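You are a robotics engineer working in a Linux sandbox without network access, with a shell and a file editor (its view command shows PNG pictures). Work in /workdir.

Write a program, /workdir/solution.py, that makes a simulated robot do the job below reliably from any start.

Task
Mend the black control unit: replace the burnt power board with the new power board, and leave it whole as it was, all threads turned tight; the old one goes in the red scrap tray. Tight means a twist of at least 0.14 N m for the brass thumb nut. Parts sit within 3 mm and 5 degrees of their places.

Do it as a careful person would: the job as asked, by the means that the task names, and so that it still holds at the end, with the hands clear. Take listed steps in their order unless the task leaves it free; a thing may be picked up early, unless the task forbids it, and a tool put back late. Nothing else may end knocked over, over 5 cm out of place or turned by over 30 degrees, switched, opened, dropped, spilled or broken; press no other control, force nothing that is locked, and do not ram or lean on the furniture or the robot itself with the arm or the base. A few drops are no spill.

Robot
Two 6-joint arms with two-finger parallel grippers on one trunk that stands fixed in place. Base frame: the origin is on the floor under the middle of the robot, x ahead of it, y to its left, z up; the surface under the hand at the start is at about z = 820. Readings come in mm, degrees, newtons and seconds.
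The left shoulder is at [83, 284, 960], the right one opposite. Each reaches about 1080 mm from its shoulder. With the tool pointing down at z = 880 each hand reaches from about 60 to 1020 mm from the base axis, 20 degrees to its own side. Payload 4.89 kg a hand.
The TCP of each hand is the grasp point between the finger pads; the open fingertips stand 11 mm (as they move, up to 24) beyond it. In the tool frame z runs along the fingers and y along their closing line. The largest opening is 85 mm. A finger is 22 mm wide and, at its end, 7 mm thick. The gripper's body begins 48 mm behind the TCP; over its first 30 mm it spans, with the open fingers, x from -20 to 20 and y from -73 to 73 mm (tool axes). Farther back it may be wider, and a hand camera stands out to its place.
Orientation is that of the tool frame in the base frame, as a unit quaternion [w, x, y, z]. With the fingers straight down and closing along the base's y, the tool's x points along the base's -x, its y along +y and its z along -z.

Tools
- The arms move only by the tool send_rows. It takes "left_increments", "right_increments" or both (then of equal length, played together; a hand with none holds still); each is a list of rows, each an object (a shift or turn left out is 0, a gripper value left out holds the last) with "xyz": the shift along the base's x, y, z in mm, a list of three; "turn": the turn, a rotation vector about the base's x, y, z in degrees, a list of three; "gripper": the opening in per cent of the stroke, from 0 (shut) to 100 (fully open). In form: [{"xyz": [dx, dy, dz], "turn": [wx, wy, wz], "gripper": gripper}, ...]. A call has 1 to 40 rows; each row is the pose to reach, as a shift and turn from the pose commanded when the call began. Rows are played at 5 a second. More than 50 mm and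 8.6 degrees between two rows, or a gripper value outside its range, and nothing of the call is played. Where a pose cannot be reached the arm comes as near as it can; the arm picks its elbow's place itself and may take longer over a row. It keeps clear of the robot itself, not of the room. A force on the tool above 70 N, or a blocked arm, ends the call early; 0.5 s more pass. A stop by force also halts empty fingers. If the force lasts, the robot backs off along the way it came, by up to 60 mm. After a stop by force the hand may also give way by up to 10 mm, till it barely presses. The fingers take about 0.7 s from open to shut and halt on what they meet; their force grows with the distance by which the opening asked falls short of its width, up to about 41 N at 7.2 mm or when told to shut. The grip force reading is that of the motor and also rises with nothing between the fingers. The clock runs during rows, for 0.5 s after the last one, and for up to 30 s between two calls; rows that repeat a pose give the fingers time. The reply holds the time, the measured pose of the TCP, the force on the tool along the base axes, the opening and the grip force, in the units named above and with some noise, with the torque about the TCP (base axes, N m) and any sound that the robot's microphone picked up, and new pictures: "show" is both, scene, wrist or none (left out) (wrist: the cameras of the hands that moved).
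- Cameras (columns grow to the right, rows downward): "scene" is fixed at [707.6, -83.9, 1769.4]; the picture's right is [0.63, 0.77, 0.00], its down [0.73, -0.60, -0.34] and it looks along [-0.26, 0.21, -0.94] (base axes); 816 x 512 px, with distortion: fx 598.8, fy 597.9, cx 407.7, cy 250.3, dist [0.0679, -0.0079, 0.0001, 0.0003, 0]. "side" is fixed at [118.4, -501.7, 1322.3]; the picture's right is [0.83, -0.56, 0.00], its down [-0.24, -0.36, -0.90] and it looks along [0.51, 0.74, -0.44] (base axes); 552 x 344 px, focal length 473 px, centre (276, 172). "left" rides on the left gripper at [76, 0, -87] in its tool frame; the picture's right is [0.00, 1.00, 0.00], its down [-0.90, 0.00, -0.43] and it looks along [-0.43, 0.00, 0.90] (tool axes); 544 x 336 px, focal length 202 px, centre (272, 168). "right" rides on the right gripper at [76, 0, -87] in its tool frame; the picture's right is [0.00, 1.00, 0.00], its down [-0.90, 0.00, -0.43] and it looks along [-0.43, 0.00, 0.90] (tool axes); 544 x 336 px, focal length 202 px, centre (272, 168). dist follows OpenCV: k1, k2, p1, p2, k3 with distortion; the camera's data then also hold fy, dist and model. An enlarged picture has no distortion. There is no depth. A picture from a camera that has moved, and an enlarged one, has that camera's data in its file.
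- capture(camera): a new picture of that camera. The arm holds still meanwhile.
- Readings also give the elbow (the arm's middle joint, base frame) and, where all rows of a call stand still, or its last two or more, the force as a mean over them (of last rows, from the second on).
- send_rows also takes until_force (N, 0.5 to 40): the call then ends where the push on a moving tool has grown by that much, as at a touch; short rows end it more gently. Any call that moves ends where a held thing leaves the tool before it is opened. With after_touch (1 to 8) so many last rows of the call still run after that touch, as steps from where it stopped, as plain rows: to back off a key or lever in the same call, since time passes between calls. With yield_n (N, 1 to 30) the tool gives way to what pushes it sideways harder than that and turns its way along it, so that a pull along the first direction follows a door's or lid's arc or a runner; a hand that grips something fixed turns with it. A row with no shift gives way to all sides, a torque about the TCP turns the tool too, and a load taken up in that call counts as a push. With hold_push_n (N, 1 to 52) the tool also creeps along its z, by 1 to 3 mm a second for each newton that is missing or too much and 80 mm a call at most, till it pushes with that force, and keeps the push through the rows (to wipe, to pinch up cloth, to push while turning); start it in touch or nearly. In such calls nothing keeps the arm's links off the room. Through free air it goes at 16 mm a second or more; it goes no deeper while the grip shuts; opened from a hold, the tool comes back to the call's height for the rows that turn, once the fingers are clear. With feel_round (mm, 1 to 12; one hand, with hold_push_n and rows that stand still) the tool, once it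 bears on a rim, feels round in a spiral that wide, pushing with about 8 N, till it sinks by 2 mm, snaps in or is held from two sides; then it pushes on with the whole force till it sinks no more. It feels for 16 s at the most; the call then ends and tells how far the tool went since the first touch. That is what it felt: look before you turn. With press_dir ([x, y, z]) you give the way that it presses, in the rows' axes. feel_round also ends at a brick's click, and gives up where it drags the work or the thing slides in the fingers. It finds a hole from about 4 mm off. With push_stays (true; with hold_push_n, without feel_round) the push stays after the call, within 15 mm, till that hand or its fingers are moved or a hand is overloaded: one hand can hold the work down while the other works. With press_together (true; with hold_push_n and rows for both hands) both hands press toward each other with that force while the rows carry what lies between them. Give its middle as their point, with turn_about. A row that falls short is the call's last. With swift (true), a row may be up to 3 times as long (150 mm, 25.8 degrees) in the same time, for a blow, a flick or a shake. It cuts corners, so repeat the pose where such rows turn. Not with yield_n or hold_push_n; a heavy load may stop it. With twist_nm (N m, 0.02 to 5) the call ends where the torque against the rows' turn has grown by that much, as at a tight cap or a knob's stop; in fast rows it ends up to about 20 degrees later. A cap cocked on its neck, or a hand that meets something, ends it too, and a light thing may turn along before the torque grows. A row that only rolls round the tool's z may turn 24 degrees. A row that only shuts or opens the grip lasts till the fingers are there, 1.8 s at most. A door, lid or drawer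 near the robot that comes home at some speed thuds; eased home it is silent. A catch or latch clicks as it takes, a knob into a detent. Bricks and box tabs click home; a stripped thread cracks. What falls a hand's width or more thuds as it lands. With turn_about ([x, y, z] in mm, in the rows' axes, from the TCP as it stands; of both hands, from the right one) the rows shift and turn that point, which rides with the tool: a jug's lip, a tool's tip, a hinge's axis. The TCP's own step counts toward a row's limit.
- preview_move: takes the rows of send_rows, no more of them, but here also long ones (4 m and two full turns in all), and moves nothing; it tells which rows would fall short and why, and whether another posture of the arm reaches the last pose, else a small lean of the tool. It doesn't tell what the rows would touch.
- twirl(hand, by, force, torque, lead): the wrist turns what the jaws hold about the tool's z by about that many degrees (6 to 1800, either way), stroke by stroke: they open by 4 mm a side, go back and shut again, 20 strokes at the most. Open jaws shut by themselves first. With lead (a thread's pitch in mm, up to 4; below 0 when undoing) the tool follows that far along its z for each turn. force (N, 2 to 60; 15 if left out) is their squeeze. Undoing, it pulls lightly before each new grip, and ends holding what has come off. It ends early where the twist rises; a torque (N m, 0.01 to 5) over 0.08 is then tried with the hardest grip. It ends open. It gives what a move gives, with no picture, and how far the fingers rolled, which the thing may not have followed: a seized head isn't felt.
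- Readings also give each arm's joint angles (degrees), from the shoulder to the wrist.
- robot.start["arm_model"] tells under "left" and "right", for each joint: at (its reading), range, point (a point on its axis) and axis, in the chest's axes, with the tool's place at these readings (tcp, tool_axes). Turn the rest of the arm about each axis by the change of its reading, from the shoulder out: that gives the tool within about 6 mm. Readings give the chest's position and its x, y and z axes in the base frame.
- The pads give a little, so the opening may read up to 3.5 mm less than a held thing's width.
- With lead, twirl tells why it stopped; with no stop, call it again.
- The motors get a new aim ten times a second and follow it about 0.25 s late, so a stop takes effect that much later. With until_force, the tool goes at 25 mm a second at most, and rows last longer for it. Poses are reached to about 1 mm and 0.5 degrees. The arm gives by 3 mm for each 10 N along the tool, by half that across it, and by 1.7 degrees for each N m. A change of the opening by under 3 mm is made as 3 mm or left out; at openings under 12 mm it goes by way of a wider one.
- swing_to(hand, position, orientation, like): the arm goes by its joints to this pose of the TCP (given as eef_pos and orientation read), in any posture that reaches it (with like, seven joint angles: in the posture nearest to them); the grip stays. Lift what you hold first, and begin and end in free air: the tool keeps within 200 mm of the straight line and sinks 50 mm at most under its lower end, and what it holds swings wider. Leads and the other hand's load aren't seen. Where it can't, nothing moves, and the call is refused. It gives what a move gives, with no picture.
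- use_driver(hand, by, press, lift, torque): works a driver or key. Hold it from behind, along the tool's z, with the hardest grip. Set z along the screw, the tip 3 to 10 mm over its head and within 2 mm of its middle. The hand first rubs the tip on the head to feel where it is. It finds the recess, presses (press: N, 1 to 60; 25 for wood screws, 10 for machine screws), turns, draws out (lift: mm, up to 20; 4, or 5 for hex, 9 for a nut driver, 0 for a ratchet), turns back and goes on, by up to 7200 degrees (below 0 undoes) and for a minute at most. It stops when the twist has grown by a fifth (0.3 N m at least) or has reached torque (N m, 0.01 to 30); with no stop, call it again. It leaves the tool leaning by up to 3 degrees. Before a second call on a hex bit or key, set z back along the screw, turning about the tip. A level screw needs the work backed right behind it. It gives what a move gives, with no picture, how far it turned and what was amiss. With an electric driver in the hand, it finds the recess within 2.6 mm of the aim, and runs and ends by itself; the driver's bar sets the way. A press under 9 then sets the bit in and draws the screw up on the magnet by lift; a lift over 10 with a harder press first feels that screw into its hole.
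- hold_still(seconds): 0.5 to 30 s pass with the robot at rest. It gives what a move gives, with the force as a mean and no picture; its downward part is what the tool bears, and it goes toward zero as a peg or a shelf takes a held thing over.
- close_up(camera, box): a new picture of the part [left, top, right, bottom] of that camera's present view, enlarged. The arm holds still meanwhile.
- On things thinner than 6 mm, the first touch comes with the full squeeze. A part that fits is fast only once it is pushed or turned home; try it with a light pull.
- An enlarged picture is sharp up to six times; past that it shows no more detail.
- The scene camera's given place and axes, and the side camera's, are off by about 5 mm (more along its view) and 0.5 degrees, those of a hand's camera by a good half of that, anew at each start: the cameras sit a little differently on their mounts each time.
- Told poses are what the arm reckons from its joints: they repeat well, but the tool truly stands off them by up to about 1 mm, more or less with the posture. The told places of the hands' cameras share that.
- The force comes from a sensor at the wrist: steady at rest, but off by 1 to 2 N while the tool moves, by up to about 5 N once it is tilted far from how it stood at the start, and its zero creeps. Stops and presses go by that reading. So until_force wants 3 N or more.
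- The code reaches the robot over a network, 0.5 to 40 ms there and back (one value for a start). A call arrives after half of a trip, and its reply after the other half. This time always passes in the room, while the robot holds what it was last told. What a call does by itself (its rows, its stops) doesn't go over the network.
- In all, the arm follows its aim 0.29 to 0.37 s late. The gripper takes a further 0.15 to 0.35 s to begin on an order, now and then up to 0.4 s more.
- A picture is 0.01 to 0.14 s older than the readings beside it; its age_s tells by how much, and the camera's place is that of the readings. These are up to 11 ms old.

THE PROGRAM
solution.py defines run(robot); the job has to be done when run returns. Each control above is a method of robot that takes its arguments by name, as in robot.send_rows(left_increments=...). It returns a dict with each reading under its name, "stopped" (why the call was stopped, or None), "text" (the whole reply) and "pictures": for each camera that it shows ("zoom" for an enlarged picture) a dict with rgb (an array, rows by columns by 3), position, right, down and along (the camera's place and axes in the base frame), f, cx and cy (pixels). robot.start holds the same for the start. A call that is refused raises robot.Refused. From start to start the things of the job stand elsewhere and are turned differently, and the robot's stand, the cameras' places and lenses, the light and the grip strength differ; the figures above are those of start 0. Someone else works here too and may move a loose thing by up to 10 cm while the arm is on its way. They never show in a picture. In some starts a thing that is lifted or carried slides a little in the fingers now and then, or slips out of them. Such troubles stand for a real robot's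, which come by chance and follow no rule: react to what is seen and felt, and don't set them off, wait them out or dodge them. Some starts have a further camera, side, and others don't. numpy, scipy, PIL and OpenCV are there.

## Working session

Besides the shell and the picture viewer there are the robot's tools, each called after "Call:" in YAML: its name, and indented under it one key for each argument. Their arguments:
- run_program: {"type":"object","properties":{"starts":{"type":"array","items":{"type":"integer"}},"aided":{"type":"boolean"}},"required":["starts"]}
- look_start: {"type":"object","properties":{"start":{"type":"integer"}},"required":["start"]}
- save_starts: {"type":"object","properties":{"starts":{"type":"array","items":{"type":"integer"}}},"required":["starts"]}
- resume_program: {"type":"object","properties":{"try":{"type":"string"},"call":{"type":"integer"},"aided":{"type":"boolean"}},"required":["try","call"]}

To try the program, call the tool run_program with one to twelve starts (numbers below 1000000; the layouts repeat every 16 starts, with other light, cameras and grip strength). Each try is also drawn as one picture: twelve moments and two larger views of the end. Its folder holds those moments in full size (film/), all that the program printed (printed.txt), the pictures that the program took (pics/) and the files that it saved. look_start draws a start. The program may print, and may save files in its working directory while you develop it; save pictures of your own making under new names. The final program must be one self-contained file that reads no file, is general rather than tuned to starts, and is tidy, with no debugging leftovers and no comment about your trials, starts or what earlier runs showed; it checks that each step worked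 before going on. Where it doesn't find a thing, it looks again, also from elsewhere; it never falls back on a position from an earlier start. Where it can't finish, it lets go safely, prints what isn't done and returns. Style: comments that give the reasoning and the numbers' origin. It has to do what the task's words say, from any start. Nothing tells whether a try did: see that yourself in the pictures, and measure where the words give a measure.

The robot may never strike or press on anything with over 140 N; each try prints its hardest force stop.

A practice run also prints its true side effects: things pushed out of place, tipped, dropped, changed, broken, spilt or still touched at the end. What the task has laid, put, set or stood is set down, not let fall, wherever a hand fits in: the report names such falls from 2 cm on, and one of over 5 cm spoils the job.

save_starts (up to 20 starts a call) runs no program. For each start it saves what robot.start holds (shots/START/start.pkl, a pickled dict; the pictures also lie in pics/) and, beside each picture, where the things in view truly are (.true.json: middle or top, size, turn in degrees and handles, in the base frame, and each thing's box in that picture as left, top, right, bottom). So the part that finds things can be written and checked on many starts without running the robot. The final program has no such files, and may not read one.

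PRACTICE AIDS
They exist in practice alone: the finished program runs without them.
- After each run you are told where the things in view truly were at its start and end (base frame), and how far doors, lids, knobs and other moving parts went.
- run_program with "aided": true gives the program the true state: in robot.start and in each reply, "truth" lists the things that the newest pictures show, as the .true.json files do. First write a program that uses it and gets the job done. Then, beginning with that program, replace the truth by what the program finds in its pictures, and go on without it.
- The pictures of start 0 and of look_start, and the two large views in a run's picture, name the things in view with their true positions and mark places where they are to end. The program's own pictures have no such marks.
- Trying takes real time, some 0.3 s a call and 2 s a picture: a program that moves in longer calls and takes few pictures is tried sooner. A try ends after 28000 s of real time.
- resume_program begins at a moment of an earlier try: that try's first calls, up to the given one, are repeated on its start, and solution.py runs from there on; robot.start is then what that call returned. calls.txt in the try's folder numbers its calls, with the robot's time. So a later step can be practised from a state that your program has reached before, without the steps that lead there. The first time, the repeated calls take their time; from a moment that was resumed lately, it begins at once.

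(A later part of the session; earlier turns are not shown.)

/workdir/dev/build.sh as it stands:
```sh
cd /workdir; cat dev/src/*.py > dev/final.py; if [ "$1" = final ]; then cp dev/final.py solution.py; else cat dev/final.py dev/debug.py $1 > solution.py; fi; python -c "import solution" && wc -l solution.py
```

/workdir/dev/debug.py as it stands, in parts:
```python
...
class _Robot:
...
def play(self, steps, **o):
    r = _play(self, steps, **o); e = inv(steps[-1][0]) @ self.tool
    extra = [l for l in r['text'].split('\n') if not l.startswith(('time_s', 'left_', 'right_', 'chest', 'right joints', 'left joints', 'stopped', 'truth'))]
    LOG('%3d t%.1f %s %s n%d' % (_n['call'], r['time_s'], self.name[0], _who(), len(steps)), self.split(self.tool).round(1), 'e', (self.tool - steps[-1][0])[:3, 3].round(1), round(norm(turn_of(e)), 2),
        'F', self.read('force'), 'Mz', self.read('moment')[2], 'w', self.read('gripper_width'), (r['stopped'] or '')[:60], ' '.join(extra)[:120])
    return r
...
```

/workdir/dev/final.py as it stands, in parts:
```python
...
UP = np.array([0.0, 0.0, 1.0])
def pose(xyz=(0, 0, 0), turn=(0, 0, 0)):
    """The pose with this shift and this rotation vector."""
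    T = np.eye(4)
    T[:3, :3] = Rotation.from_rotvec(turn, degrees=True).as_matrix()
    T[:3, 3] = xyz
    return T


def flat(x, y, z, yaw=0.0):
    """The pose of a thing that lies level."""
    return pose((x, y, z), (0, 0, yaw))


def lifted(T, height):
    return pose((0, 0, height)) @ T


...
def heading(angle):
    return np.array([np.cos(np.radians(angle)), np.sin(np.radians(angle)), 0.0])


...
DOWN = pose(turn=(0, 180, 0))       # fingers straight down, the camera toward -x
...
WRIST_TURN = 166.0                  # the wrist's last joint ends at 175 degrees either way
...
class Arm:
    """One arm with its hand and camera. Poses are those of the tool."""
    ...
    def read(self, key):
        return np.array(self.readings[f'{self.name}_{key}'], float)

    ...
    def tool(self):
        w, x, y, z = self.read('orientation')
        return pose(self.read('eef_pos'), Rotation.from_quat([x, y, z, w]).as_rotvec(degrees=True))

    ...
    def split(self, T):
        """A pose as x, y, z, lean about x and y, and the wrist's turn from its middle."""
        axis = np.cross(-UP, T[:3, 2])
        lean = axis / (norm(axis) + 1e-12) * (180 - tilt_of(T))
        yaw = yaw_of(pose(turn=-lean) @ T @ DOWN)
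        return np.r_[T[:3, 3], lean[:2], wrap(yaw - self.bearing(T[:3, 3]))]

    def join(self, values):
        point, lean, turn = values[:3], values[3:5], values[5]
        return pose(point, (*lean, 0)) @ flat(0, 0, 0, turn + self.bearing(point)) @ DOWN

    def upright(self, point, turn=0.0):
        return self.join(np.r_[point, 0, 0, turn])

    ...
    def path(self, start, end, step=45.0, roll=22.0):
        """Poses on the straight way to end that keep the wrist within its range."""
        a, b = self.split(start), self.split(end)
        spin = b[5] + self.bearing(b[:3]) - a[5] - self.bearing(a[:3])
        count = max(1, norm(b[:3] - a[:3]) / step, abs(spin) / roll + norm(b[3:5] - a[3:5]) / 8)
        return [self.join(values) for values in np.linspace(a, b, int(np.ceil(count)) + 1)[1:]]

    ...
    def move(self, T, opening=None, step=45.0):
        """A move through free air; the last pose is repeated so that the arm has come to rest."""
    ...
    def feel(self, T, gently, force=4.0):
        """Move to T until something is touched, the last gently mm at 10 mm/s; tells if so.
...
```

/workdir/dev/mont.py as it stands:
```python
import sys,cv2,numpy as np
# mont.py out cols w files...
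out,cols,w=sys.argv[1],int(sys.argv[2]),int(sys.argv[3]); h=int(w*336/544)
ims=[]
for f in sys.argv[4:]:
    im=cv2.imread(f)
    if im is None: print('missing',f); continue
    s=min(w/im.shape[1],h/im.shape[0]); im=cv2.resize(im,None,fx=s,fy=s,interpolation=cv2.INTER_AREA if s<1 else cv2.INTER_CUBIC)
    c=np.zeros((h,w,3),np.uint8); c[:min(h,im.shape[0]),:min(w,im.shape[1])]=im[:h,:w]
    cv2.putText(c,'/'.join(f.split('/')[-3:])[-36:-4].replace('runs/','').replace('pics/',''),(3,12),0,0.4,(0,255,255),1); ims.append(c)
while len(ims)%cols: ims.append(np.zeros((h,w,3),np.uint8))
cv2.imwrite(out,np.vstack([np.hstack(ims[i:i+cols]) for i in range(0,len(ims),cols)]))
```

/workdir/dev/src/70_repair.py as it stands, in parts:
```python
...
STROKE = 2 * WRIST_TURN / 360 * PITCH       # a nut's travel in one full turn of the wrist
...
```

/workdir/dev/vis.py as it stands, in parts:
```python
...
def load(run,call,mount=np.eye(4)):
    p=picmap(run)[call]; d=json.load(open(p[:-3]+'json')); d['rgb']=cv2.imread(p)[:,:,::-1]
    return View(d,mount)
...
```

View /tmp/a.png

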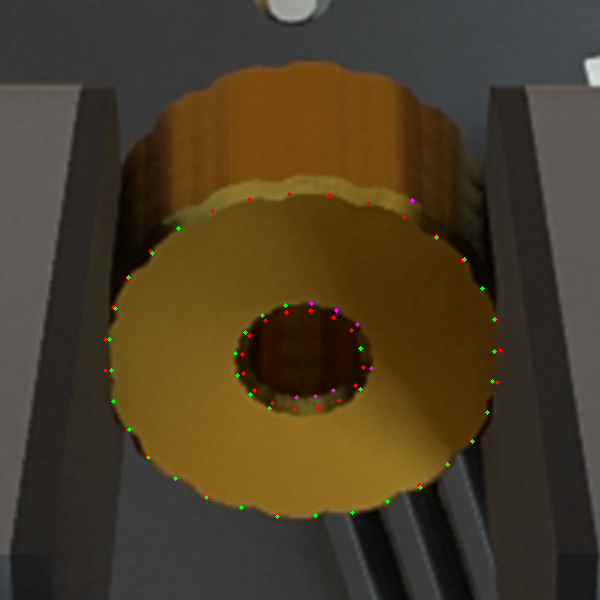

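```bash
cd /workdir; nproc; tail -5 runs/014_start1/log.txt | cut -c1-200; grep -n -A14 "fit_logic.insert.regard" runs/014_start1/log.txt | tail -10 | cut -c1-190; python - <<'E'
import json
d=json.load(open('/workdir/shots/1/pics/000_scene.true.json')) if __import__('os').path.exists('/workdir/shots/1/pics/000_scene.true.json') else None
for t in d['things']:
    if 'nut' in t['name'] or 'unit' in t['name']: print(t)
E
cat > dev/x1.py <<'E'

def mkarm(robot,name='right'):
    a=Arm.__new__(Arm); a.robot,a.name,a.readings=robot,name,dict(robot.start); a.side=1 if name=='right' else -1
    a.base=np.array([60,-420*a.side,960.]); a.aim=a.tool; return a
def run(robot):
    robot=_Robot(robot); h=mkarm(robot)
    def rolls(point,start,end,rise=0.,per=23.8):
        sh=np.linspace(0,1,int(np.ceil(abs(end-start)/per))+1)[1:]
        return [(h.upright(point+UP*rise*s,start+(end-start)*s),None) for s in sh]
    W=WRIST_TURN
    p=h.tool[:3,3].copy(); t=h.split(h.tool)[5]
    h.play([(h.upright(p,t),None)]*3)
    h.play([(h.upright(p,t),31)]*2)
    for k in range(4):
        h.play(([(h.upright(p,t),31)])+rolls(p,t,W)+[(h.upright(p,W),16)])
        h.play([(h.upright(p-UP*1.5,W),None)]*3)
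        r=h.play(rolls(p-UP*1.5,W,-W,-STROKE)+[(h.upright(p-UP*(1.5+STROKE),-W),None)]*3,twist_nm=0.08)
        p=p-UP*STROKE; t=-W
        h.play([(h.upright(p+UP*1.5,t),None)]*3)
        h.play([(h.upright(p,t),None)]*2)
    done=False
    for k in range(5):
        h.play(([(h.upright(p,t),31)])+rolls(p,t,W)+[(h.upright(p,W),0)]*2)
        t=W
        h.play([(h.upright(p-UP*d,W),None) for d in (1,2,3,4,4,4)])
        while t>-W+1:
            m=h.read('moment')[2]
            d=min(t+W,20 if abs(m)<0.05 else 3)
            r=h.play(rolls(p-UP*4,t,t-d,-d/360,5)+[(h.upright(p-UP*(4+d/360),t-d),None)]*4)
            t-=d; p=p-UP*d/360
            if abs(h.read('moment')[2])>0.7 or 'crack' in r['text'] or _n['call']>130: done=True; break
        h.play([(h.upright(p,t),None)]*2)
        if done: break
    h.play([(h.upright(p,t),31)]*2); h.move(lifted(h.aim,50))
E
sh dev/build.sh dev/x1.py
```

```text
2
241 t428.9 r lower.settle.move n2 [686.2 -95.5 916.1   0.1  -0.  -65. ] e [-0.1 -0.4 -0.3] 0.36 F [-0.1 -0.1 -0.4] Mz 0.02 w 20.5  
242 t429.9 r lower.settle.move n2 [686.3 -94.9 916.7   0.1   0.5 -65.6] e [-0.   0.2  0.3] 0.42 F [-0.2  0.1 -0.7] Mz 0.01 w 20.5  
243 t430.9 r lower.settle.move n2 [686.1 -94.9 916.    0.2   0.1 -65.6] e [-0.2  0.2 -0.4] 0.26 F [ 0.3  0.1 -0.6] Mz 0.01 w 20.5  
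244 t433.5 r insert.lower.feel n13 [686.6 -95.2 902.4   0.2   0.1 -65.6] e [ 0.3 -0.1  8. ] 0.26 F [0.8 0.  0.6] Mz 0.0 w 20.5 stopped in row 11 (right hand): the force on the tool change 
wall 757.7653012275696
188-193 t358.8 r lower.settle.move n2 [643.2 -66.5 913.6  -0.3  -0.6 -53.8] e [0.1 0.1 0.5] 0.3 F [ 0.3  0.3 -0.7] Mz 0.01 w 18.2  
189-194 t363.5 r insert.lower.feel n23 [643.2 -66.2 877.9  -0.3  -0.5 -53.8] e [0.1 0.4 6.8] 0.2 F [ 0.2 -0.7  1.1] Mz 0.01 w 18.2 stopped in row 21 (right hand): the force on the tool chang
190-195 t364.8 r fit_logic n3 [643.1 -66.2 877.7  -0.2  -0.5 -53.8] e [-0.1  0.   0.8] 0.11 F [ 0.8 -0.7  2.3] Mz 0.01 w 18.2  
191-196 t366.0 r fit_logic n3 [643.1 -66.2 877.4  -0.1  -0.4 -53.8] e [-0.1  0.   1.5] 0.16 F [ 0.9 -0.7  4.9] Mz 0.02 w 18.2  
192-197 t367.2 r fit_logic n3 [643.1 -66.1 877.   -0.2  -0.3 -53.8] e [-0.1  0.1  2.1] 0.23 F [ 0.2 -0.9  6.7] Mz 0.02 w 18.2  
193-198 t368.4 r fit_logic n3 [643.1 -66.1 877.   -0.2  -0.3 -53.8] e [-0.1  0.1  3.1] 0.23 F [ 0.2 -0.7  7.2] Mz 0.02 w 18.2  
194-199 t369.7 r fit_logic n3 [643.2 -66.1 876.9  -0.2  -0.3 -53.8] e [0.  0.1 4. ] 0.23 F [-0.4 -1.1  9. ] Mz 0.01 w 18.2  
195-200 t370.9 r fit_logic n3 [643.3 -66.1 876.8  -0.2  -0.4 -53.8] e [0.1 0.1 4.9] 0.11 F [-0.7 -1.5 11. ] Mz 0.02 w 18.2  
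196-201 t372.1 r fit_logic n3 [643.4 -66.1 876.5  -0.2  -0.5 -53.8] e [0.2 0.1 5.6] 0.11 F [-1.5 -2.  13. ] Mz 0.02 w 18.2  
197-202 t373.3 r fit_logic n3 [643.3 -66.4 875.6  -0.1  -0.2 -53.7] e [ 0.1 -0.2  5.7] 0.38 F [-2.1 -2.5 14.5] Mz 0.04 w 18.2  heard: snap
{'name': 'control unit case', 'centre': [650.0, -72.0, 850.0], 'size': [143.0, 84.0, 60.0], 'yaw': -35.0, 'tilt': 0, 'foot_top_z': [820.0, 880.0], 'box': [273, 190, 354, 276]}
{'name': 'control unit lid', 'centre': [645.0, -69.0, 870.0], 'size': [130.0, 84.0, 19.0], 'yaw': -35.0, 'tilt': 0, 'foot_top_z': [861.0, 880.0], 'box': [271, 189, 352, 273]}
{'name': 'brass thumb nut', 'centre': [602.0, -39.0, 875.0], 'size': [20.0, 21.0, 17.0], 'yaw': -35.0, 'tilt': 0, 'foot_top_z': [867.0, 884.0], 'box': [321, 245, 334, 258]}
{'name': 'brass thumb nut', 'centre': [687.0, -98.0, 875.0], 'size': [20.0, 21.0, 17.0], 'yaw': -35.0, 'tilt': 0, 'foot_top_z': [867.0, 884.0], 'box': [287, 200, 300, 213]}
1171 solution.py
```

Call:
resume_program:
  try: "014_start1"
  call: 244

```text
start 1: the program ran to its end; ended at 721 s after 134 calls; force stops 0; side effects: none; picture: runs/015_start1/film.png
truly, at the start (base frame, mm): control unit case middle [650.0, -72.0, 850.0], turned -35.0 degrees; new power board middle [447.0, -32.0, 831.0], turned 91.0 degrees; control unit lid middle [645.0, -69.0, 870.0], turned -35.0 degrees; brass thumb nut middle [602.0, -39.0, 875.0], turned -35.0 degrees; brass thumb nut middle [687.0, -98.0, 875.0], turned -35.0 degrees; ctl scrap top [467.0, 134.0, 824.0], turned -45.0 degrees; steel parts dish middle [573.0, 219.0, 841.0], turned -45.0 degrees; soft paint brush middle [714.0, 290.0, 828.0], turned -37.0 degrees; red scrap tray middle [467.0, 134.0, 831.0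], turned -45.0 degrees; smoky glass fuse middle [735.0, 115.0, 825.0], turned -59.0 degrees; clear glass fuse middle [716.0, 82.0, 825.0], turned -33.0 degrees; wash bowl middle [753.0, 428.0, 854.0], turned -45.0 degrees; lab beaker middle [863.0, 269.0, 867.0], turned -45.0 degrees; power lock switch middle [795.0, 44.0, 853.0], turned to -13.0 degrees (shut -13.0, open 13.0); throttle knob middle [829.0, 9.0, 860.0], turned to 0.0 degrees (shut 0.0, open 230.0); scrubbing brush middle [887.0, 371.0, 837.0], turned -25.0 degrees
truly, at the end (base frame, mm): control unit case middle [717.0, -61.0, 850.0], turned -134.0 degrees; new power board middle [721.0, -57.0, 835.0], turned -134.0 degrees; control unit lid middle [722.0, -55.0, 870.0], turned -134.0 degrees; brass thumb nut middle [543.0, 15.0, 828.0], turned 127.0 degrees; brass thumb nut middle [685.0, -94.0, 875.0], turned -41.0 degrees; burnt power board middle [467.0, 134.0, 835.0], turned -27.0 degrees; ctl scrap top [467.0, 134.0, 824.0], turned -45.0 degrees; throttle knob middle [829.0, 9.0, 860.0], turned to 0.0 degrees (shut 0.0, open 230.0); power lock switch middle [795.0, 44.0, 853.0], turned to -13.0 degrees (shut -13.0, open 13.0); test throttle box middle [817.0, 18.0, 834.0], turned -45.0 degrees; clear glass fuse middle [716.0, 82.0, 825.0], turned -33.0 degrees; smoky glass fuse middle [735.0, 115.0, 825.0], turned -59.0 degrees; throttle lead middle [905.0, -17.0, 827.0]; spare motor controller middle [905.0, 85.0, 838.0], turned -45.0 degrees; spare blue output wire middle [966.0, -4.0, 828.0]; red scrap tray middle [467.0, 134.0, 831.0], turned -45.0 degrees
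truly, parts that move: power lock switch turns from -13 (shut) to 13 (open) degrees: -13 at the start, -13 to -13 on the way, -13 at the end; throttle knob turns from 0 (shut) to 230 (open) degrees: 0 at the start, 0 to 0 on the way, 0 at the end
```

```bash
cd /workdir; python - <<'E'
import re
for l in open('runs/015_start1/log.txt'):
    m=re.match(r'\s*(\d+) t(\S+) r .* n(\d+) \[(.*?)\] e \[(.*?)\] (\S+) F \[(.*?)\] Mz (\S+) w (\S+)(.*)',l)
    if m:
        p=m[4].split(); 
        if int(m[1])<100 or int(m[1])%6==0: print(m[1],'n'+m[3],'z',p[2],'t',p[5],'ez',m[5].split()[2],'ea',m[6],'F',' '.join(m[7].split()),'Mz',m[8],'w',m[9],m[10].strip()[:50])
E
```

```text
1 n3 z 902.5 t -65.5 ez 0. ea 0.11 F 0.8 0.6 0.3 Mz 0.0 w 20.5 
2 n2 z 902.6 t -65.5 ez 0.1 ea 0.11 F 0.6 0.2 0. Mz 0.01 w 31.4 
3 n12 z 902.6 t 166. ez 0.1 ea 0.23 F 0.1 0. 0.1 Mz 0.01 w 20.8 
4 n3 z 902.6 t 166. ez 1.6 ea 0.23 F -0.3 -0.1 4.4 Mz 0.02 w 20.8 
5 n17 z 901.6 t -165.8 ez 1.5 ea 0.19 F 0. -0.5 3.9 Mz 0.03 w 20.8 
6 n3 z 902.1 t -165.8 ez -1. ea 0.27 F -0.1 0.2 -2. Mz 0.0 w 20.8 
7 n2 z 901.8 t -165.8 ez 0.2 ea 0.27 F 1.4 -0.6 -0.4 Mz 0.0 w 20.8 
8 n16 z 902.7 t 165.9 ez 1.1 ea 0.37 F 0.4 0.1 1.9 Mz 0.03 w 20.5 
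9 n3 z 902.7 t 165.9 ez 2.6 ea 0.37 F -0.6 -0.2 6.1 Mz 0.03 w 20.5 
10 n17 z 901.3 t -165.9 ez 2.1 ea 0.17 F 0. 0.2 4.1 Mz 0.03 w 20.1 
11 n3 z 901.7 t -165.8 ez -0.5 ea 0.22 F 0.3 0.5 -0.2 Mz 0.01 w 20.1 
12 n2 z 901.4 t -165.8 ez 0.7 ea 0.22 F 1.1 0.2 -0.4 Mz 0.03 w 20.1 
13 n16 z 901.5 t 166.1 ez 0.8 ea 0.27 F 0. 0.2 1.9 Mz 0.01 w 20.5 
14 n3 z 901.5 t 166. ez 2.3 ea 0.26 F -0.1 -0.1 4.2 Mz -0.01 w 20.5 
15 n17 z 900.4 t -165.8 ez 2.2 ea 0.22 F -0.1 0.3 3.9 Mz 0.03 w 20.1 
16 n3 z 900.8 t -165.8 ez -0.4 ea 0.3 F 0. 0.7 -0.1 Mz 0.0 w 20.1 
17 n2 z 900.4 t -165.8 ez 0.7 ea 0.27 F 0.9 -0.4 -0.3 Mz 0.01 w 20.1 
18 n16 z 900.7 t 166. ez 1. ea 0.26 F 0.8 0.2 2.4 Mz 0.0 w 20.8 
19 n3 z 900.7 t 166. ez 2.5 ea 0.26 F 0.1 0. 4.3 Mz -0.01 w 20.8 
20 n17 z 899.5 t -165.8 ez 2.2 ea 0.37 F 0.1 -0.2 4.1 Mz 0.03 w 20.1 
21 n3 z 899.8 t -165.8 ez -0.5 ea 0.22 F 0.3 0.7 -0.6 Mz 0.0 w 20.1 
22 n2 z 899.5 t -165.8 ez 0.7 ea 0.37 F 1.3 -0.5 -0.6 Mz 0.0 w 20.1 
23 n17 z 899.7 t 166.2 ez 0.9 ea 0.29 F 0.8 -0.4 1.7 Mz 0.0 w 20.8 
24 n6 z 899.7 t 166.1 ez 4.9 ea 0.27 F -0.9 -0.9 10. Mz -0.02 w 20.8 
25 n8 z 899.6 t 146.4 ez 4.8 ea 0.43 F -1.8 -0.9 10.1 Mz 0.0 w 20.8 
26 n8 z 899.5 t 126.1 ez 4.8 ea 0.25 F -1.9 -1.5 10.2 Mz -0.03 w 20.8 
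27 n8 z 899.3 t 106.1 ez 4.7 ea 0.23 F 1.2 -0.2 9.2 Mz 0.0 w 20.5 
28 n8 z 898.9 t 86.3 ez 4.3 ea 0.39 F 1.4 -0.7 10. Mz -0.01 w 20.5 
29 n8 z 898.8 t 66. ez 4.3 ea 0.34 F 1.5 -0.2 7.6 Mz 0.01 w 20.1 
30 n8 z 898.6 t 46. ez 4.1 ea 0.48 F 2.1 -0.3 7.6 Mz 0.0 w 20.1 
31 n8 z 898.5 t 26. ez 4.1 ea 0.32 F 1.1 -0.2 7.1 Mz 0.0 w 20.1 
32 n8 z 898.4 t 6.5 ez 4. ea 0.72 F 1.8 -0.1 8.2 Mz 0.0 w 20.1 
33 n8 z 898.3 t -13.8 ez 4. ea 0.49 F 1.6 0.3 8.4 Mz -0.02 w 20.1 
34 n8 z 898.3 t -33.9 ez 4. ea 0.52 F 1. -2.4 9.9 Mz 0.01 w 20.1 
35 n8 z 898.2 t -53.7 ez 4. ea 0.62 F 2.1 -2. 7. Mz 0.0 w 20.1 
36 n8 z 898.1 t -73.7 ez 4. ea 0.56 F 1.8 -1.9 7.7 Mz 0.03 w 20.1 
37 n8 z 898. t -93.8 ez 3.9 ea 0.39 F 1.7 -1.6 7. Mz 0.01 w 20.1 
38 n8 z 898. t -114. ez 4. ea 0.36 F -0.5 -2.9 8.2 Mz 0.0 w 20.1 
39 n8 z 897.9 t -133.7 ez 3.9 ea 0.36 F -1.7 -1. 10.1 Mz 0.03 w 20.1 
40 n8 z 897.8 t -153.9 ez 3.9 ea 0.19 F -1.3 -1.4 9.6 Mz 0.01 w 20.1 
41 n7 z 897.8 t -165.6 ez 3.9 ea 0.46 F -2.1 -1. 9.9 Mz 0.03 w 20.1 
42 n2 z 897.8 t -165.6 ez -0.1 ea 0.46 F -0.3 -0.2 2.2 Mz 0.03 w 20.1 
43 n17 z 897.3 t 165.9 ez -0.6 ea 0.26 F 0.5 0.3 -0.3 Mz -0.01 w 20.8 
44 n6 z 897.3 t 165.9 ez 3.4 ea 0.26 F -1.4 -0.4 7.8 Mz -0.01 w 20.8 
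45 n8 z 897.2 t 145.9 ez 3.4 ea 0.13 F -1.3 -0.3 8.3 Mz 0.0 w 20.8 
46 n8 z 897.1 t 126.3 ez 3.3 ea 0.44 F 1.3 2.6 7.8 Mz 0.01 w 20.5 
47 n8 z 897. t 106. ez 3.3 ea 0.24 F 0.7 2.5 7.3 Mz 0.0 w 20.5 
48 n8 z 896.9 t 86. ez 3.2 ea 0.23 F 0.8 0.1 7.3 Mz -0.01 w 20.5 
49 n8 z 896.8 t 66.1 ez 3.2 ea 0.38 F 0.6 0.4 7.9 Mz 0.01 w 20.1 
50 n8 z 896.7 t 46. ez 3.1 ea 0.37 F 1.5 0. 7.2 Mz 0.01 w 20.1 
51 n8 z 896.6 t 25.9 ez 3.1 ea 0.34 F 0.7 0.6 7.6 Mz -0.01 w 20.1 
52 n8 z 896.6 t 6.2 ez 3.2 ea 0.54 F 1.9 0. 7.9 Mz 0.01 w 20.1 
53 n8 z 896.5 t -13.7 ez 3.1 ea 0.55 F 2.2 0.3 7.8 Mz 0.01 w 20.1 
54 n8 z 896.2 t -33.7 ez 2.9 ea 0.47 F 1.4 1.3 6.9 Mz 0.02 w 20.1 
55 n8 z 896.2 t -53.8 ez 2.9 ea 0.4 F 1.9 -1.8 7.4 Mz 0.0 w 20.1 
56 n8 z 896.1 t -73.8 ez 2.9 ea 0.6 F 2.4 -1.4 7.4 Mz 0.01 w 20.1 
57 n8 z 896. t -93.9 ez 2.8 ea 0.48 F 1.4 -1.5 7.9 Mz 0.0 w 20.1 
58 n8 z 896.2 t -113.7 ez 3.1 ea 0.28 F -1.5 -0.8 7.7 Mz 0.03 w 20.1 
59 n8 z 896.2 t -133.9 ez 3.1 ea 0.13 F -1.2 -0.8 8.2 Mz 0.03 w 20.1 
60 n8 z 896.1 t -153.7 ez 3.1 ea 0.28 F -1.4 -0.4 7.7 Mz 0.04 w 20.1 
61 n7 z 896.1 t -166.1 ez 3.1 ea 0.18 F -1.7 -0.8 8.2 Mz 0.03 w 20.1 
62 n2 z 896.1 t -166.1 ez -0.9 ea 0.18 F -0.1 0. 0. Mz 0.01 w 20.1 
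63 n17 z 895.9 t 166.1 ez -1.1 ea 0.18 F 0.6 0.1 -0.3 Mz 0.03 w 20.8 
64 n6 z 895.9 t 166. ez 2.9 ea 0.07 F -1.5 -0.7 7.9 Mz -0.01 w 20.8 
65 n8 z 895.9 t 146.2 ez 3. ea 0.39 F -0.7 -0.2 8. Mz 0.01 w 20.8 
66 n8 z 895.6 t 126.1 ez 2.7 ea 0.26 F -1.2 2.8 7.6 Mz 0.0 w 20.8 
67 n8 z 895.5 t 105.8 ez 2.7 ea 0.34 F 1.9 3.1 7.2 Mz 0.0 w 20.8 
68 n8 z 895.4 t 86. ez 2.7 ea 0.37 F 1.2 2.9 7.4 Mz 0.0 w 20.5 
69 n8 z 895.4 t 66.1 ez 2.7 ea 0.38 F 1.8 0.5 7. Mz 0.0 w 20.5 
70 n8 z 895.2 t 46.2 ez 2.6 ea 0.43 F 2. 0.9 6.7 Mz 0.01 w 20.5 
71 n8 z 895.1 t 26.2 ez 2.5 ea 0.63 F 2. 0.6 7.6 Mz 0.01 w 20.1 
72 n8 z 895. t 6.4 ez 2.5 ea 0.53 F 2. 0.9 6.9 Mz 0.01 w 20.1 
73 n8 z 894.9 t -13.7 ez 2.4 ea 0.51 F 1.7 0.8 6.6 Mz 0.02 w 20.1 
74 n8 z 894.8 t -33.7 ez 2.4 ea 0.56 F 2.1 -1. 7.7 Mz 0.03 w 20.1 
75 n8 z 894.7 t -53.9 ez 2.3 ea 0.27 F 2.7 -1.3 7.3 Mz 0.08 w 20.1 
76 n5 z 894.8 t -56.8 ez 2.5 ea 0.5 F 2.3 -0.6 7.6 Mz 0.1 w 20.1 
77 n5 z 894.8 t -59.8 ez 2.5 ea 0.34 F -1.4 -0.8 7.7 Mz 0.1 w 20.1 
78 n5 z 894.7 t -62.8 ez 2.4 ea 0.52 F 2.3 1.1 7.8 Mz 0.12 w 20.1 
79 n5 z 894.6 t -65.6 ez 2.3 ea 0.52 F -0.3 0.1 8. Mz 0.12 w 20.1 
80 n5 z 894.6 t -68.5 ez 2.3 ea 0.65 F -0.1 -0.4 7.5 Mz 0.11 w 20.1 
81 n5 z 894.5 t -71.4 ez 2.2 ea 0.72 F 0.1 0.2 7.6 Mz 0.15 w 20.1 
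82 n5 z 894.4 t -74.5 ez 2.1 ea 0.52 F -1.5 -0.5 8. Mz 0.14 w 20.1 
83 n5 z 894.3 t -77.5 ez 2. ea 0.54 F -0.5 0.1 7.7 Mz 0.14 w 20.5 
84 n5 z 894.1 t -80.6 ez 1.8 ea 0.46 F 2. 0.1 7.6 Mz 0.17 w 20.5 
85 n5 z 894.1 t -83.6 ez 1.8 ea 0.42 F -0.7 -0.4 7. Mz 0.18 w 20.5 
86 n5 z 894. t -86.5 ez 1.7 ea 0.52 F 0.4 0.3 7.5 Mz 0.14 w 20.5 
87 n5 z 893.7 t -89.7 ez 1.4 ea 0.38 F -1. 0.3 5.3 Mz 0.16 w 20.5 
88 n5 z 893.6 t -92.6 ez 1.4 ea 0.47 F -0.5 1.9 6.4 Mz 0.17 w 20.5 
89 n5 z 893.6 t -95.4 ez 1.4 ea 0.68 F -0.7 0. 7.1 Mz 0.16 w 20.5 
90 n5 z 893.8 t -98.6 ez 1.6 ea 0.49 F -0.7 1.5 6.9 Mz 0.13 w 20.5 
91 n5 z 893.7 t -101.6 ez 1.5 ea 0.55 F 0.9 0. 5.9 Mz 0.15 w 20.5 
92 n5 z 893.6 t -104.5 ez 1.4 ea 0.56 F 0.6 -0.8 6.5 Mz 0.16 w 20.5 
93 n5 z 893.6 t -107.6 ez 1.4 ea 0.43 F -0.1 -0.2 6.5 Mz 0.15 w 20.5 
94 n5 z 893.5 t -110.6 ez 1.3 ea 0.43 F 0.4 0.2 6.1 Mz 0.18 w 20.5 
95 n5 z 893.4 t -113.5 ez 1.2 ea 0.6 F 0. 0.2 6.3 Mz 0.18 w 20.5 
96 n5 z 893.3 t -116.6 ez 1.1 ea 0.42 F -0.3 1.3 7.2 Mz 0.15 w 20.5 
97 n5 z 893.1 t -119.6 ez 0.9 ea 0.54 F 0.3 -0.3 6.8 Mz 0.18 w 20.5 
98 n5 z 893. t -122.6 ez 0.8 ea 0.46 F 0. 0.3 6. Mz 0.19 w 20.5 
99 n5 z 892.9 t -125.4 ez 0.7 ea 0.69 F 0. -0.3 6.7 Mz 0.13 w 20.5 
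102 n5 z 892.8 t -134.5 ez 0.7 ea 0.57 F -0.1 0.9 5.8 Mz 0.12 w 20.5 
108 n5 z 892.3 t -152.7 ez 0.2 ea 0.36 F -1. 2.7 5.2 Mz 0.14 w 20.8 
114 n17 z 896.2 t 166.1 ez 0.2 ea 0.33 F -2.5 -0.9 4.6 Mz 0.09 w 20.5 
120 n5 z 895.1 t 151.5 ez 3.1 ea 0.51 F -1.6 -0.3 9.3 Mz 0.17 w 20.8 
126 n5 z 893. t 116.3 ez 1.1 ea 0.39 F -0.5 0.2 6.3 Mz 0.15 w 20.1 
132 n2 z 893.4 t 101.2 ez -2.5 ea 0.31 F 0.1 0.6 -0.5 Mz 0.04 w 20.1 
```

```bash
cd /workdir; cat > dev/x1.py <<'E'

def mkarm(robot,name='right'):
    a=Arm.__new__(Arm); a.robot,a.name,a.readings=robot,name,dict(robot.start); a.side=1 if name=='right' else -1
    a.base=np.array([60,-420*a.side,960.]); a.aim=a.tool; return a
def run(robot):
    robot=_Robot(robot); h=mkarm(robot)
    def rolls(point,start,end,rise=0.,per=23.8):
        sh=np.linspace(0,1,int(np.ceil(abs(end-start)/per))+1)[1:]
        return [(h.upright(point+UP*rise*s,start+(end-start)*s),None) for s in sh]
    W=WRIST_TURN
    p=h.tool[:3,3].copy(); t=h.split(h.tool)[5]; T0=h.upright(p,t)
    for d in [(1.5,0),(-1.5,0),(2.3,0),(-2.3,0),(0,2.3),(0,-2.3),(3.2,0)]:
        h.move(lifted(h.aim,max(0,p[2]+12-h.aim[2,3])),step=5)
        T=T0@pose((*d,0)); h.move(lifted(T,12)); e=(inv(T0)@h.tool)[:2,3]
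        h.feel(lifted(T,-2),14); print(d,e,'height %.1f'%(h.tool[2,3]-p[2]),(inv(T0)@h.tool)[:2,3])
    r=h.play([(h.aim,None)]*5,hold_push_n=8,feel_round=4); print([l for l in r['text'].split('\n') if not l.startswith(('left','right','chest'))],(inv(T0)@h.tool)[:3,3])
    if h.tool[2,3]-p[2]>3:
        h.move(lifted(h.aim,4)); h.move(lifted(T0,12)); h.feel(lifted(T0,-2),14)
    p[2]=899
    for k in range(9):
        here=h.tool
        h.play([(here,None),(here,31),(h.upright(p,t),None)]+rolls(p,t,W)+[(h.upright(p,W),0)]+[(h.upright(p-UP*d,W),None) for d in (2.5,5,7.5,7.5,7.5)])
        r=h.play(rolls(p-UP*7.5,W,-W,-STROKE)+[(h.upright(p-UP*(7.5+STROKE),-W),None)]*2,twist_nm=0.1)
        t=h.split(h.tool)[5]
        if r['stopped']: break
    h.play([(h.aim,None)]*3)
    here=h.tool
    h.play([(here,None),(here,31),(h.upright(p,t),None)]+rolls(p,t,W)+[(h.upright(p,W),0)]+[(h.upright(p-UP*d,W),None) for d in (3,6,9,9,9)])
    t=W
    for i in range(18):
        t-=6
        r=h.play([(h.upright(p-UP*9,t),None)]*3)
        if abs(h.read('moment')[2])>0.6 or 'crack' in r['text']: break
    here=h.tool
    h.play([(here,None),(here,31),(here,None)]); h.move(lifted(h.aim,50))
E
sh dev/build.sh dev/x1.py; cat > dev/lg.py <<'E'
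import re,sys
a,b=(int(sys.argv[2]),int(sys.argv[3])) if len(sys.argv)>3 else (0,1e9)
on=False
for l in open(f'/workdir/runs/{sys.argv[1]}/log.txt'):
    m=re.match(r'\s*(\d+) t(\S+) (.) (\S*) n(\d+) \[(.*?)\] e \[(.*?)\] (\S+) F \[(.*?)\] Mz (\S+) w (\S+)(.*)',l)
    if m:
        on=a<=int(m[1])<=b
        p=m[6].split(); 
        if on: print(m[1],m[3],'.'.join(m[4].split('.')[-2:]),'n'+m[5],*p[:3],'t',p[5],'e',*m[7].split(),'F',*m[9].split(),'Mz',m[10],'w',m[11],m[12].strip().replace('stopped in row','STOP').replace('(right hand): the force on the tool change','')[:60])
    elif on: print(' '.join(l.split())[:170])
E
```

```text
1172 solution.py
```

Call:
resume_program:
  try: "014_start1"
  call: 244

```text
start 1: the program ran to its end; ended at 572 s after 58 calls; force stops 0; side effects: none; picture: runs/016_start1/film.png
truly, at the start (base frame, mm): control unit case middle [650.0, -72.0, 850.0], turned -35.0 degrees; new power board middle [447.0, -32.0, 831.0], turned 91.0 degrees; control unit lid middle [645.0, -69.0, 870.0], turned -35.0 degrees; brass thumb nut middle [602.0, -39.0, 875.0], turned -35.0 degrees; brass thumb nut middle [687.0, -98.0, 875.0], turned -35.0 degrees; ctl scrap top [467.0, 134.0, 824.0], turned -45.0 degrees; steel parts dish middle [573.0, 219.0, 841.0], turned -45.0 degrees; soft paint brush middle [714.0, 290.0, 828.0], turned -37.0 degrees; red scrap tray middle [467.0, 134.0, 831.0], turned -45.0 degrees; smoky glass fuse middle [735.0, 115.0, 825.0], turned -59.0 degrees; clear glass fuse middle [716.0, 82.0, 825.0], turned -33.0 degrees; wash bowl middle [753.0, 428.0, 854.0], turned -45.0 degrees; lab beaker middle [863.0, 269.0, 867.0], turned -45.0 degrees; power lock switch middle [795.0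, 44.0, 853.0], turned to -13.0 degrees (shut -13.0, open 13.0); throttle knob middle [829.0, 9.0, 860.0], turned to 0.0 degrees (shut 0.0, open 230.0); scrubbing brush middle [887.0, 371.0, 837.0], turned -25.0 degrees
truly, at the end (base frame, mm): control unit case middle [673.0, -53.0, 850.0], turned -72.0 degrees; control unit lid middle [671.0, -46.0, 870.0], turned -72.0 degrees; brass thumb nut middle [543.0, 15.0, 828.0], turned 127.0 degrees; brass thumb nut middle [686.0, -96.0, 875.0], turned 27.0 degrees; burnt power board middle [467.0, 134.0, 835.0], turned -27.0 degrees; ctl scrap top [467.0, 134.0, 824.0], turned -45.0 degrees; throttle knob middle [829.0, 9.0, 860.0], turned to 0.0 degrees (shut 0.0, open 230.0); power lock switch middle [795.0, 44.0, 853.0], turned to -13.0 degrees (shut -13.0, open 13.0); test throttle box middle [817.0, 18.0, 834.0], turned -45.0 degrees; clear glass fuse middle [716.0, 82.0, 825.0], turned -33.0 degrees; smoky glass fuse middle [735.0, 115.0, 825.0], turned -59.0 degrees; throttle lead middle [905.0, -17.0, 827.0]; spare motor controller middle [905.0, 85.0, 838.0], turned -45.0 degrees; spare blue output wire middle [966.0, -4.0, 828.0]; red scrap tray middle [467.0, 134.0, 831.0], turned -45.0 degrees; spare yellow output wire middle [987.0, 17.0, 828.0]
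truly, parts that move: power lock switch turns from -13 (shut) to 13 (open) degrees: -13 at the start, -13 to -13 on the way, -13 at the end; throttle knob turns from 0 (shut) to 230 (open) degrees: 0 at the start, 0 to 0 on the way, 0 at the end
(1.5, 0) [ 1.34 -0.16] height 7.0 [0.79 0.16]
(-1.5, 0) [-0.5  -0.04] height 0.2 [-0.63  0.12]
(2.3, 0) [2.35 0.19] height 8.3 [2.36 0.33]
(-2.3, 0) [-2.88 -0.65] height 6.8 [-1.99 -0.14]
(0, 2.3) [-0.44  1.87] height 7.7 [-0.77  1.19]
(0, -2.3) [-0.13 -0.77] height 8.2 [ 0.12 -1.36]
(3.2, 0) [ 2.97 -0.07] height 8.1 [ 2.9  -0.13]
['time_s: 466.9', 'the right tool went since the first touch: [2.0, -3.0, -8.1]', 'stopped in row 5 (right hand): it sank and bears again, or is held from two sides; the commanded pose is now the measured one'] [-0.38 -0.33  0.  ]
```

```bash
cd /workdir; python dev/lg.py 016_start1 21 200
```

```text
21 r feel n9 684.4 -93.2 910.6 t -65.2 e 0.1 -0.3 10.1 F 0.4 0.1 0.1 Mz 0.02 w 20.5 STOP 5 d
22 r  n5 686.4 -95.8 902.5 t -65.4 e 2. -2.6 -8.1 F 0.5 -0.1 0.7 Mz 0.0 w 20.1 STOP 5 (right hand): it sank and bears again, or i the right
23 r  n19 686.4 -95.7 898.5 t 166.3 e 0. -0.4 7. F -2.4 -1.3 13.6 Mz 0.01 w 20.8 
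24 r  n16 686.8 -95.6 897.3 t -165.7 e 0.4 -0.3 6.7 F -2.6 -1.4 13.9 Mz 0.04 w 20.8 
25 r  n23 686.9 -95.2 899.1 t 166.3 e 0.5 0.1 7.6 F -3.2 -1.7 15.9 Mz 0.02 w 20.8 
26 r  n16 687.3 -95.4 897.1 t -165.8 e 0.9 -0.1 6.5 F -1.3 -0.6 12.7 Mz 0.04 w 20.1 
27 r  n23 686.6 -95.3 898.9 t 166.2 e 0.2 0. 7.4 F -2.8 -1.2 13.6 Mz -0.01 w 20.5 
28 r  n16 686.9 -95.4 897.8 t -165.7 e 0.5 -0.1 7.2 F -2.5 -0.9 13.8 Mz 0.02 w 20.1 
29 r  n23 686.9 -95.1 898.8 t 166.2 e 0.5 0.2 7.3 F -2.6 -1.4 13.9 Mz -0.02 w 20.8 
30 r  n16 687.1 -95.2 897. t -165.8 e 0.7 0.1 6.4 F -0.1 0.2 12.8 Mz 0.02 w 20.1 
31 r  n23 686.6 -95. 899. t 166.2 e 0.2 0.3 7.5 F -2.7 -1.1 13.5 Mz -0.02 w 20.8 
32 r  n16 687. -95.5 897.1 t -165.8 e 0.6 -0.2 6.5 F 0.6 0.3 13.1 Mz 0.03 w 20.1 
33 r  n23 686.6 -95.1 899.1 t 166.1 e 0.2 0.2 7.6 F -2.8 -1.6 15.3 Mz -0.02 w 20.8 
34 r  n16 686.9 -95.5 897.2 t -165.9 e 0.5 -0.2 6.6 F -3.1 -1.4 13.6 Mz 0.03 w 20.1 
35 r  n23 686.2 -95.4 899.1 t 166. e -0.2 -0.1 7.6 F -3.6 -1.4 15.7 Mz -0.03 w 20.8 
36 r  n16 688.1 -95.9 897.5 t -47.8 e 1.7 -0.6 6.9 F 0.5 0.8 -0.4 Mz -0.16 w 20.1 STOP 11 (right hand): the torque grew by the amoun
37 r  n3 688.1 -95.8 897.5 t -47.7 e 0. 0.1 0. F 0.1 0. -0.6 Mz -0.02 w 20.1 
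38 r  n18 686.9 -95.1 898.6 t 166.4 e 0.5 0.2 8.6 F -3.6 -2. 17.8 Mz 0.07 w 20.1 
39 r  n3 687. -95. 898.2 t 160.8 e 0.6 0.3 8.2 F -4. -1.4 15.5 Mz 0.19 w 20.5 
40 r  n3 687.7 -94.8 898.2 t 154.5 e 1.3 0.5 8.2 F -0.5 -1.1 15.8 Mz 0.23 w 20.5 
41 r  n3 687.8 -94.6 897.8 t 148.6 e 1.4 0.7 7.8 F -0.1 -0.4 14.3 Mz 0.22 w 20.5 
42 r  n3 687.6 -94.8 896.7 t 142.6 e 1.2 0.5 6.7 F 0.2 -0.9 13.7 Mz 0.18 w 20.8 
43 r  n3 687.8 -94.4 896.2 t 136.4 e 1.4 0.9 6.2 F -0.3 0.2 12. Mz 0.15 w 20.8 
44 r  n3 687.4 -94.5 895.5 t 130.3 e 1. 0.8 5.5 F 1.4 0.5 10.5 Mz 0.09 w 20.8 
45 r  n3 687.6 -94.4 894.9 t 124.1 e 1.2 0.9 4.9 F 1.4 0.6 7.4 Mz -0.02 w 20.5 
46 r  n3 687.7 -94.5 894.5 t 118.5 e 1.3 0.8 4.5 F 1.2 2.7 8. Mz 0.14 w 20.1 
47 r  n3 687.5 -94.6 894.2 t 112.6 e 1.1 0.7 4.2 F 0.9 1.9 6.9 Mz 0.19 w 20.1 
48 r  n3 686.7 -94.6 894.3 t 106.7 e 0.3 0.7 4.3 F 2. 0.8 6.8 Mz 0.18 w 20.1 
49 r  n3 687.4 -94.9 894.2 t 100.6 e 1. 0.4 4.2 F -0.1 0.1 8.4 Mz 0.22 w 20.5 
50 r  n3 686.7 -94.9 893.9 t 94.6 e 0.3 0.4 3.9 F -1. -0.8 8.3 Mz 0.17 w 20.5 
51 r  n3 687. -94.8 893.8 t 88.6 e 0.6 0.5 3.8 F 0.3 0.1 7. Mz 0.2 w 20.5 
52 r  n3 687.3 -94.4 893.6 t 82.5 e 0.9 0.9 3.6 F 0.3 0. 8. Mz 0.2 w 20.5 
53 r  n3 686.8 -94.7 893.7 t 76.3 e 0.4 0.6 3.7 F 1.4 0.9 8.3 Mz 0.24 w 20.5 
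54 r  n3 687.3 -94.6 893.6 t 70.4 e 0.9 0.7 3.6 F -1.2 2.4 9.2 Mz 0.23 w 20.5 
55 r  n3 686.6 -94.8 893.4 t 64.5 e 0.2 0.5 3.4 F 0.7 -0.2 6.5 Mz 0.28 w 20.5 
56 r  n3 686.7 -94.8 893.3 t 58.6 e 0.3 0.5 3.3 F 1.2 -0.7 6.5 Mz 0.22 w 20.5 
57 r  n3 686.7 -94.8 893.3 t 59. e 0. 0. 0. F 0.5 0.4 -0.6 Mz 0.02 w 31.4 
58 r move n3 687.3 -94.7 943.3 t 59. e 0.6 0.1 0. F 0.2 0.2 -1.1 Mz 0.0 w 31.4 
```

```bash
cd /workdir; python - <<'E'
s=open('dev/x1.py').read()
head=s[:s.index("    for d in [(1.5,0)")]
open('dev/x1.py','w').write(head+'''
    def tr(tag):
        r=robot.close_up(camera='right',box=[100,0,444,250]); d={}
        for th in r['truth'] if isinstance(r['truth'],list) else r['truth']['things']:
            if th['name']=='control unit case': d['case']=th['yaw']
            if th['name']=='brass thumb nut' and th['centre'][2]>860: d['nut']=th['yaw']
        print(tag,'t %.0f'%h.split(h.tool)[5],'z %.1f'%h.tool[2,3],'Fz',h.read('force')[2],'Mz',h.read('moment')[2],'w',h.read('gripper_width'),d.get('case'),d.get('nut'))
    p[2]=899
    for k in range(9):
        here=h.tool
        h.play([(here,None),(here,31),(h.upright(p,t),None)]+rolls(p,t,W)+[(h.upright(p,W),0)]+[(h.upright(p-UP*d,W),None) for d in (3,3)])
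        r=h.play(rolls(p-UP*3,W,-W,-STROKE)+[(h.upright(p-UP*(3+STROKE),-W),None)]*2,twist_nm=0.06)
        t=h.split(h.tool)[5]
        if k>4: tr('stroke %d'%k)
        if r['stopped']: break
    here=h.tool
    h.play([(here,None),(here,31),(h.upright(p,t),None)]+rolls(p,t,150)+[(h.upright(p,150),None)]); t=150
    l=mkarm(robot,'left'); l.readings=h.readings; l.aim=l.tool
    case=flat(*(p[:2]-52*heading(-37)[:2]),820,-37)
    hold=case@flat(-48,-29,47+11,20)@pose(turn=(0,-50,0))@pose((0,0,13))@DOWN
    l.move(lifted(hold@pose((0,0,-70)),25),0); l.move(lifted(hold,8)); print('touch',l.feel(lifted(hold,-6),14),(l.tool-hold)[:3,3])
    l.play([(lifted(l.aim,-d),None) for d in (2,4,4)]); print(l.read('force'))
    h.play([(h.aim,0),(h.aim,None)]); tr('held')
    for i in range(14):
        t-=5; r=h.play([(h.upright(p,t),None)]*3); tr('tight')
    for i in range(8):
        t+=4; r=h.play([(h.upright(p,t),None)]*3); tr('undo')
    robot.capture(camera='side') if False else None
    h.play([(h.aim,31),(h.aim,None)]); h.move(lifted(h.aim,50))
''')
E
sh dev/build.sh dev/x1.py
```

```text
1177 solution.py
```

Call:
resume_program:
  try: "014_start1"
  call: 244
  aided: true

```text
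start 1: the program ran to its end; ended at 550 s after 72 calls; force stops 0; side effects: ctl case is still touched; picture: runs/017_start1/film.png
truly, at the start (base frame, mm): control unit case middle [650.0, -72.0, 850.0], turned -35.0 degrees; new power board middle [447.0, -32.0, 831.0], turned 91.0 degrees; control unit lid middle [645.0, -69.0, 870.0], turned -35.0 degrees; brass thumb nut middle [602.0, -39.0, 875.0], turned -35.0 degrees; brass thumb nut middle [687.0, -98.0, 875.0], turned -35.0 degrees; ctl scrap top [467.0, 134.0, 824.0], turned -45.0 degrees; steel parts dish middle [573.0, 219.0, 841.0], turned -45.0 degrees; soft paint brush middle [714.0, 290.0, 828.0], turned -37.0 degrees; red scrap tray middle [467.0, 134.0, 831.0], turned -45.0 degrees; smoky glass fuse middle [735.0, 115.0, 825.0], turned -59.0 degrees; clear glass fuse middle [716.0, 82.0, 825.0], turned -33.0 degrees; wash bowl middle [753.0, 428.0, 854.0], turned -45.0 degrees; lab beaker middle [863.0, 269.0, 867.0], turned -45.0 degrees; power lock switch middle [795.0, 44.0, 853.0], turned to -13.0 degrees (shut -13.0, open 13.0); throttle knob middle [829.0, 9.0, 860.0], turned to 0.0 degrees (shut 0.0, open 230.0); scrubbing brush middle [887.0, 371.0, 837.0], turned -25.0 degrees
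truly, at the end (base frame, mm): control unit case middle [652.0, -86.0, 850.0], turned -30.0 degrees; control unit lid middle [647.0, -82.0, 870.0], turned -30.0 degrees; brass thumb nut middle [543.0, 15.0, 828.0], turned 127.0 degrees; brass thumb nut middle [692.0, -109.0, 875.0], turned 87.0 degrees; burnt power board middle [467.0, 134.0, 835.0], turned -27.0 degrees; ctl scrap top [467.0, 134.0, 824.0], turned -45.0 degrees; throttle knob middle [829.0, 9.0, 860.0], turned to 0.0 degrees (shut 0.0, open 230.0); power lock switch middle [795.0, 44.0, 853.0], turned to -13.0 degrees (shut -13.0, open 13.0); clear glass fuse middle [716.0, 82.0, 825.0], turned -33.0 degrees; test throttle box middle [817.0, 18.0, 834.0], turned -45.0 degrees; red scrap tray middle [467.0, 134.0, 831.0], turned -45.0 degrees; smoky glass fuse middle [735.0, 115.0, 825.0], turned -59.0 degrees; throttle lead middle [905.0, -17.0, 827.0]; steel parts dish middle [573.0, 219.0, 841.0], turned -45.0 degrees; spare motor controller middle [905.0, 85.0, 838.0], turned -45.0 degrees; spare blue output wire middle [966.0, -4.0, 828.0]
truly, parts that move: power lock switch turns from -13 (shut) to 13 (open) degrees: -13 at the start, -13 to -13 on the way, -13 at the end; throttle knob turns from 0 (shut) to 230 (open) degrees: 0 at the start, 0 to 0 on the way, 0 at the end
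stroke 5 t -166 z 898.6 Fz 6.0 Mz 0.03 w 20.8 -34.0 -85.0
stroke 6 t -8 z 898.4 Fz -0.6 Mz 0.05 w 20.1 -21.0 100.0
touch True [ 0.34 -0.13 10.14]
[-0.6  2.2  7.6]
held t 152 z 899.5 Fz 0.1 Mz -0.06 w 20.8 -19.0 101.0
tight t 147 z 899.8 Fz -0.4 Mz -0.02 w 20.5 -19.0 101.0
tight t 142 z 899.5 Fz 0.1 Mz 0.04 w 20.1 -20.0 100.0
tight t 137 z 899.5 Fz -0.5 Mz 0.14 w 20.1 -21.0 99.0
tight t 132 z 899.6 Fz -0.6 Mz 0.13 w 20.1 -21.0 97.0
tight t 127 z 899.6 Fz -0.9 Mz 0.11 w 20.1 -22.0 94.0
tight t 122 z 899.5 Fz -0.5 Mz 0.04 w 19.1 -22.0 95.0
tight t 117 z 899.9 Fz 0.0 Mz 0.23 w 18.8 -25.0 93.0
tight t 112 z 900.1 Fz 1.9 Mz 0.25 w 18.8 -30.0 87.0
tight t 107 z 900.2 Fz 2.3 Mz 0.23 w 18.8 -35.0 82.0
tight t 102 z 900.3 Fz 2.4 Mz 0.23 w 18.8 -40.0 78.0
tight t 97 z 900.3 Fz 2.6 Mz 0.12 w 18.8 -45.0 72.0
tight t 92 z 900.3 Fz 2.5 Mz 0.21 w 18.8 -49.0 68.0
tight t 87 z 900.3 Fz 3.3 Mz 0.28 w 18.8 -55.0 63.0
tight t 82 z 900.3 Fz 2.8 Mz 0.19 w 18.8 -59.0 58.0
undo t 85 z 900.4 Fz 3.4 Mz -0.23 w 18.8 -56.0 61.0
undo t 89 z 900.4 Fz 2.4 Mz -0.18 w 18.8 -52.0 65.0
undo t 93 z 900.4 Fz 2.8 Mz -0.19 w 18.8 -48.0 69.0
undo t 98 z 900.4 Fz 1.8 Mz -0.02 w 18.8 -44.0 73.0
undo t 101 z 900.4 Fz 2.8 Mz -0.21 w 18.8 -40.0 77.0
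undo t 105 z 900.4 Fz 2.9 Mz -0.21 w 18.8 -36.0 81.0
undo t 109 z 900.4 Fz 3.4 Mz -0.11 w 18.8 -32.0 85.0
undo t 113 z 900.4 Fz 2.8 Mz -0.16 w 18.8 -29.0 89.0
```

```bash
cd /workdir; ls runs/017_start1/film; python - <<'E'
import cv2,glob,numpy as np
f=sorted(glob.glob('runs/017_start1/film/*'))
ims=[cv2.imread(x) for x in f]; print([i.shape for i in ims][-4:])
E
```

```text
00_431s.png
01_431s.png
02_455s.png
03_455s.png
04_483s.png
05_483s.png
06_509s.png
07_509s.png
08_535s.png
09_535s.png
10_550s.png
11_550s.png
[(400, 640, 3), (400, 640, 3), (400, 640, 3), (400, 640, 3)]
```

```bash
cd /workdir; python dev/mont.py /tmp/a.png 2 640 runs/017_start1/film/08_535s.png runs/017_start1/film/09_535s.png $(ls runs/014_start15/film/* | tail -2)
```

```text
(no output)
```

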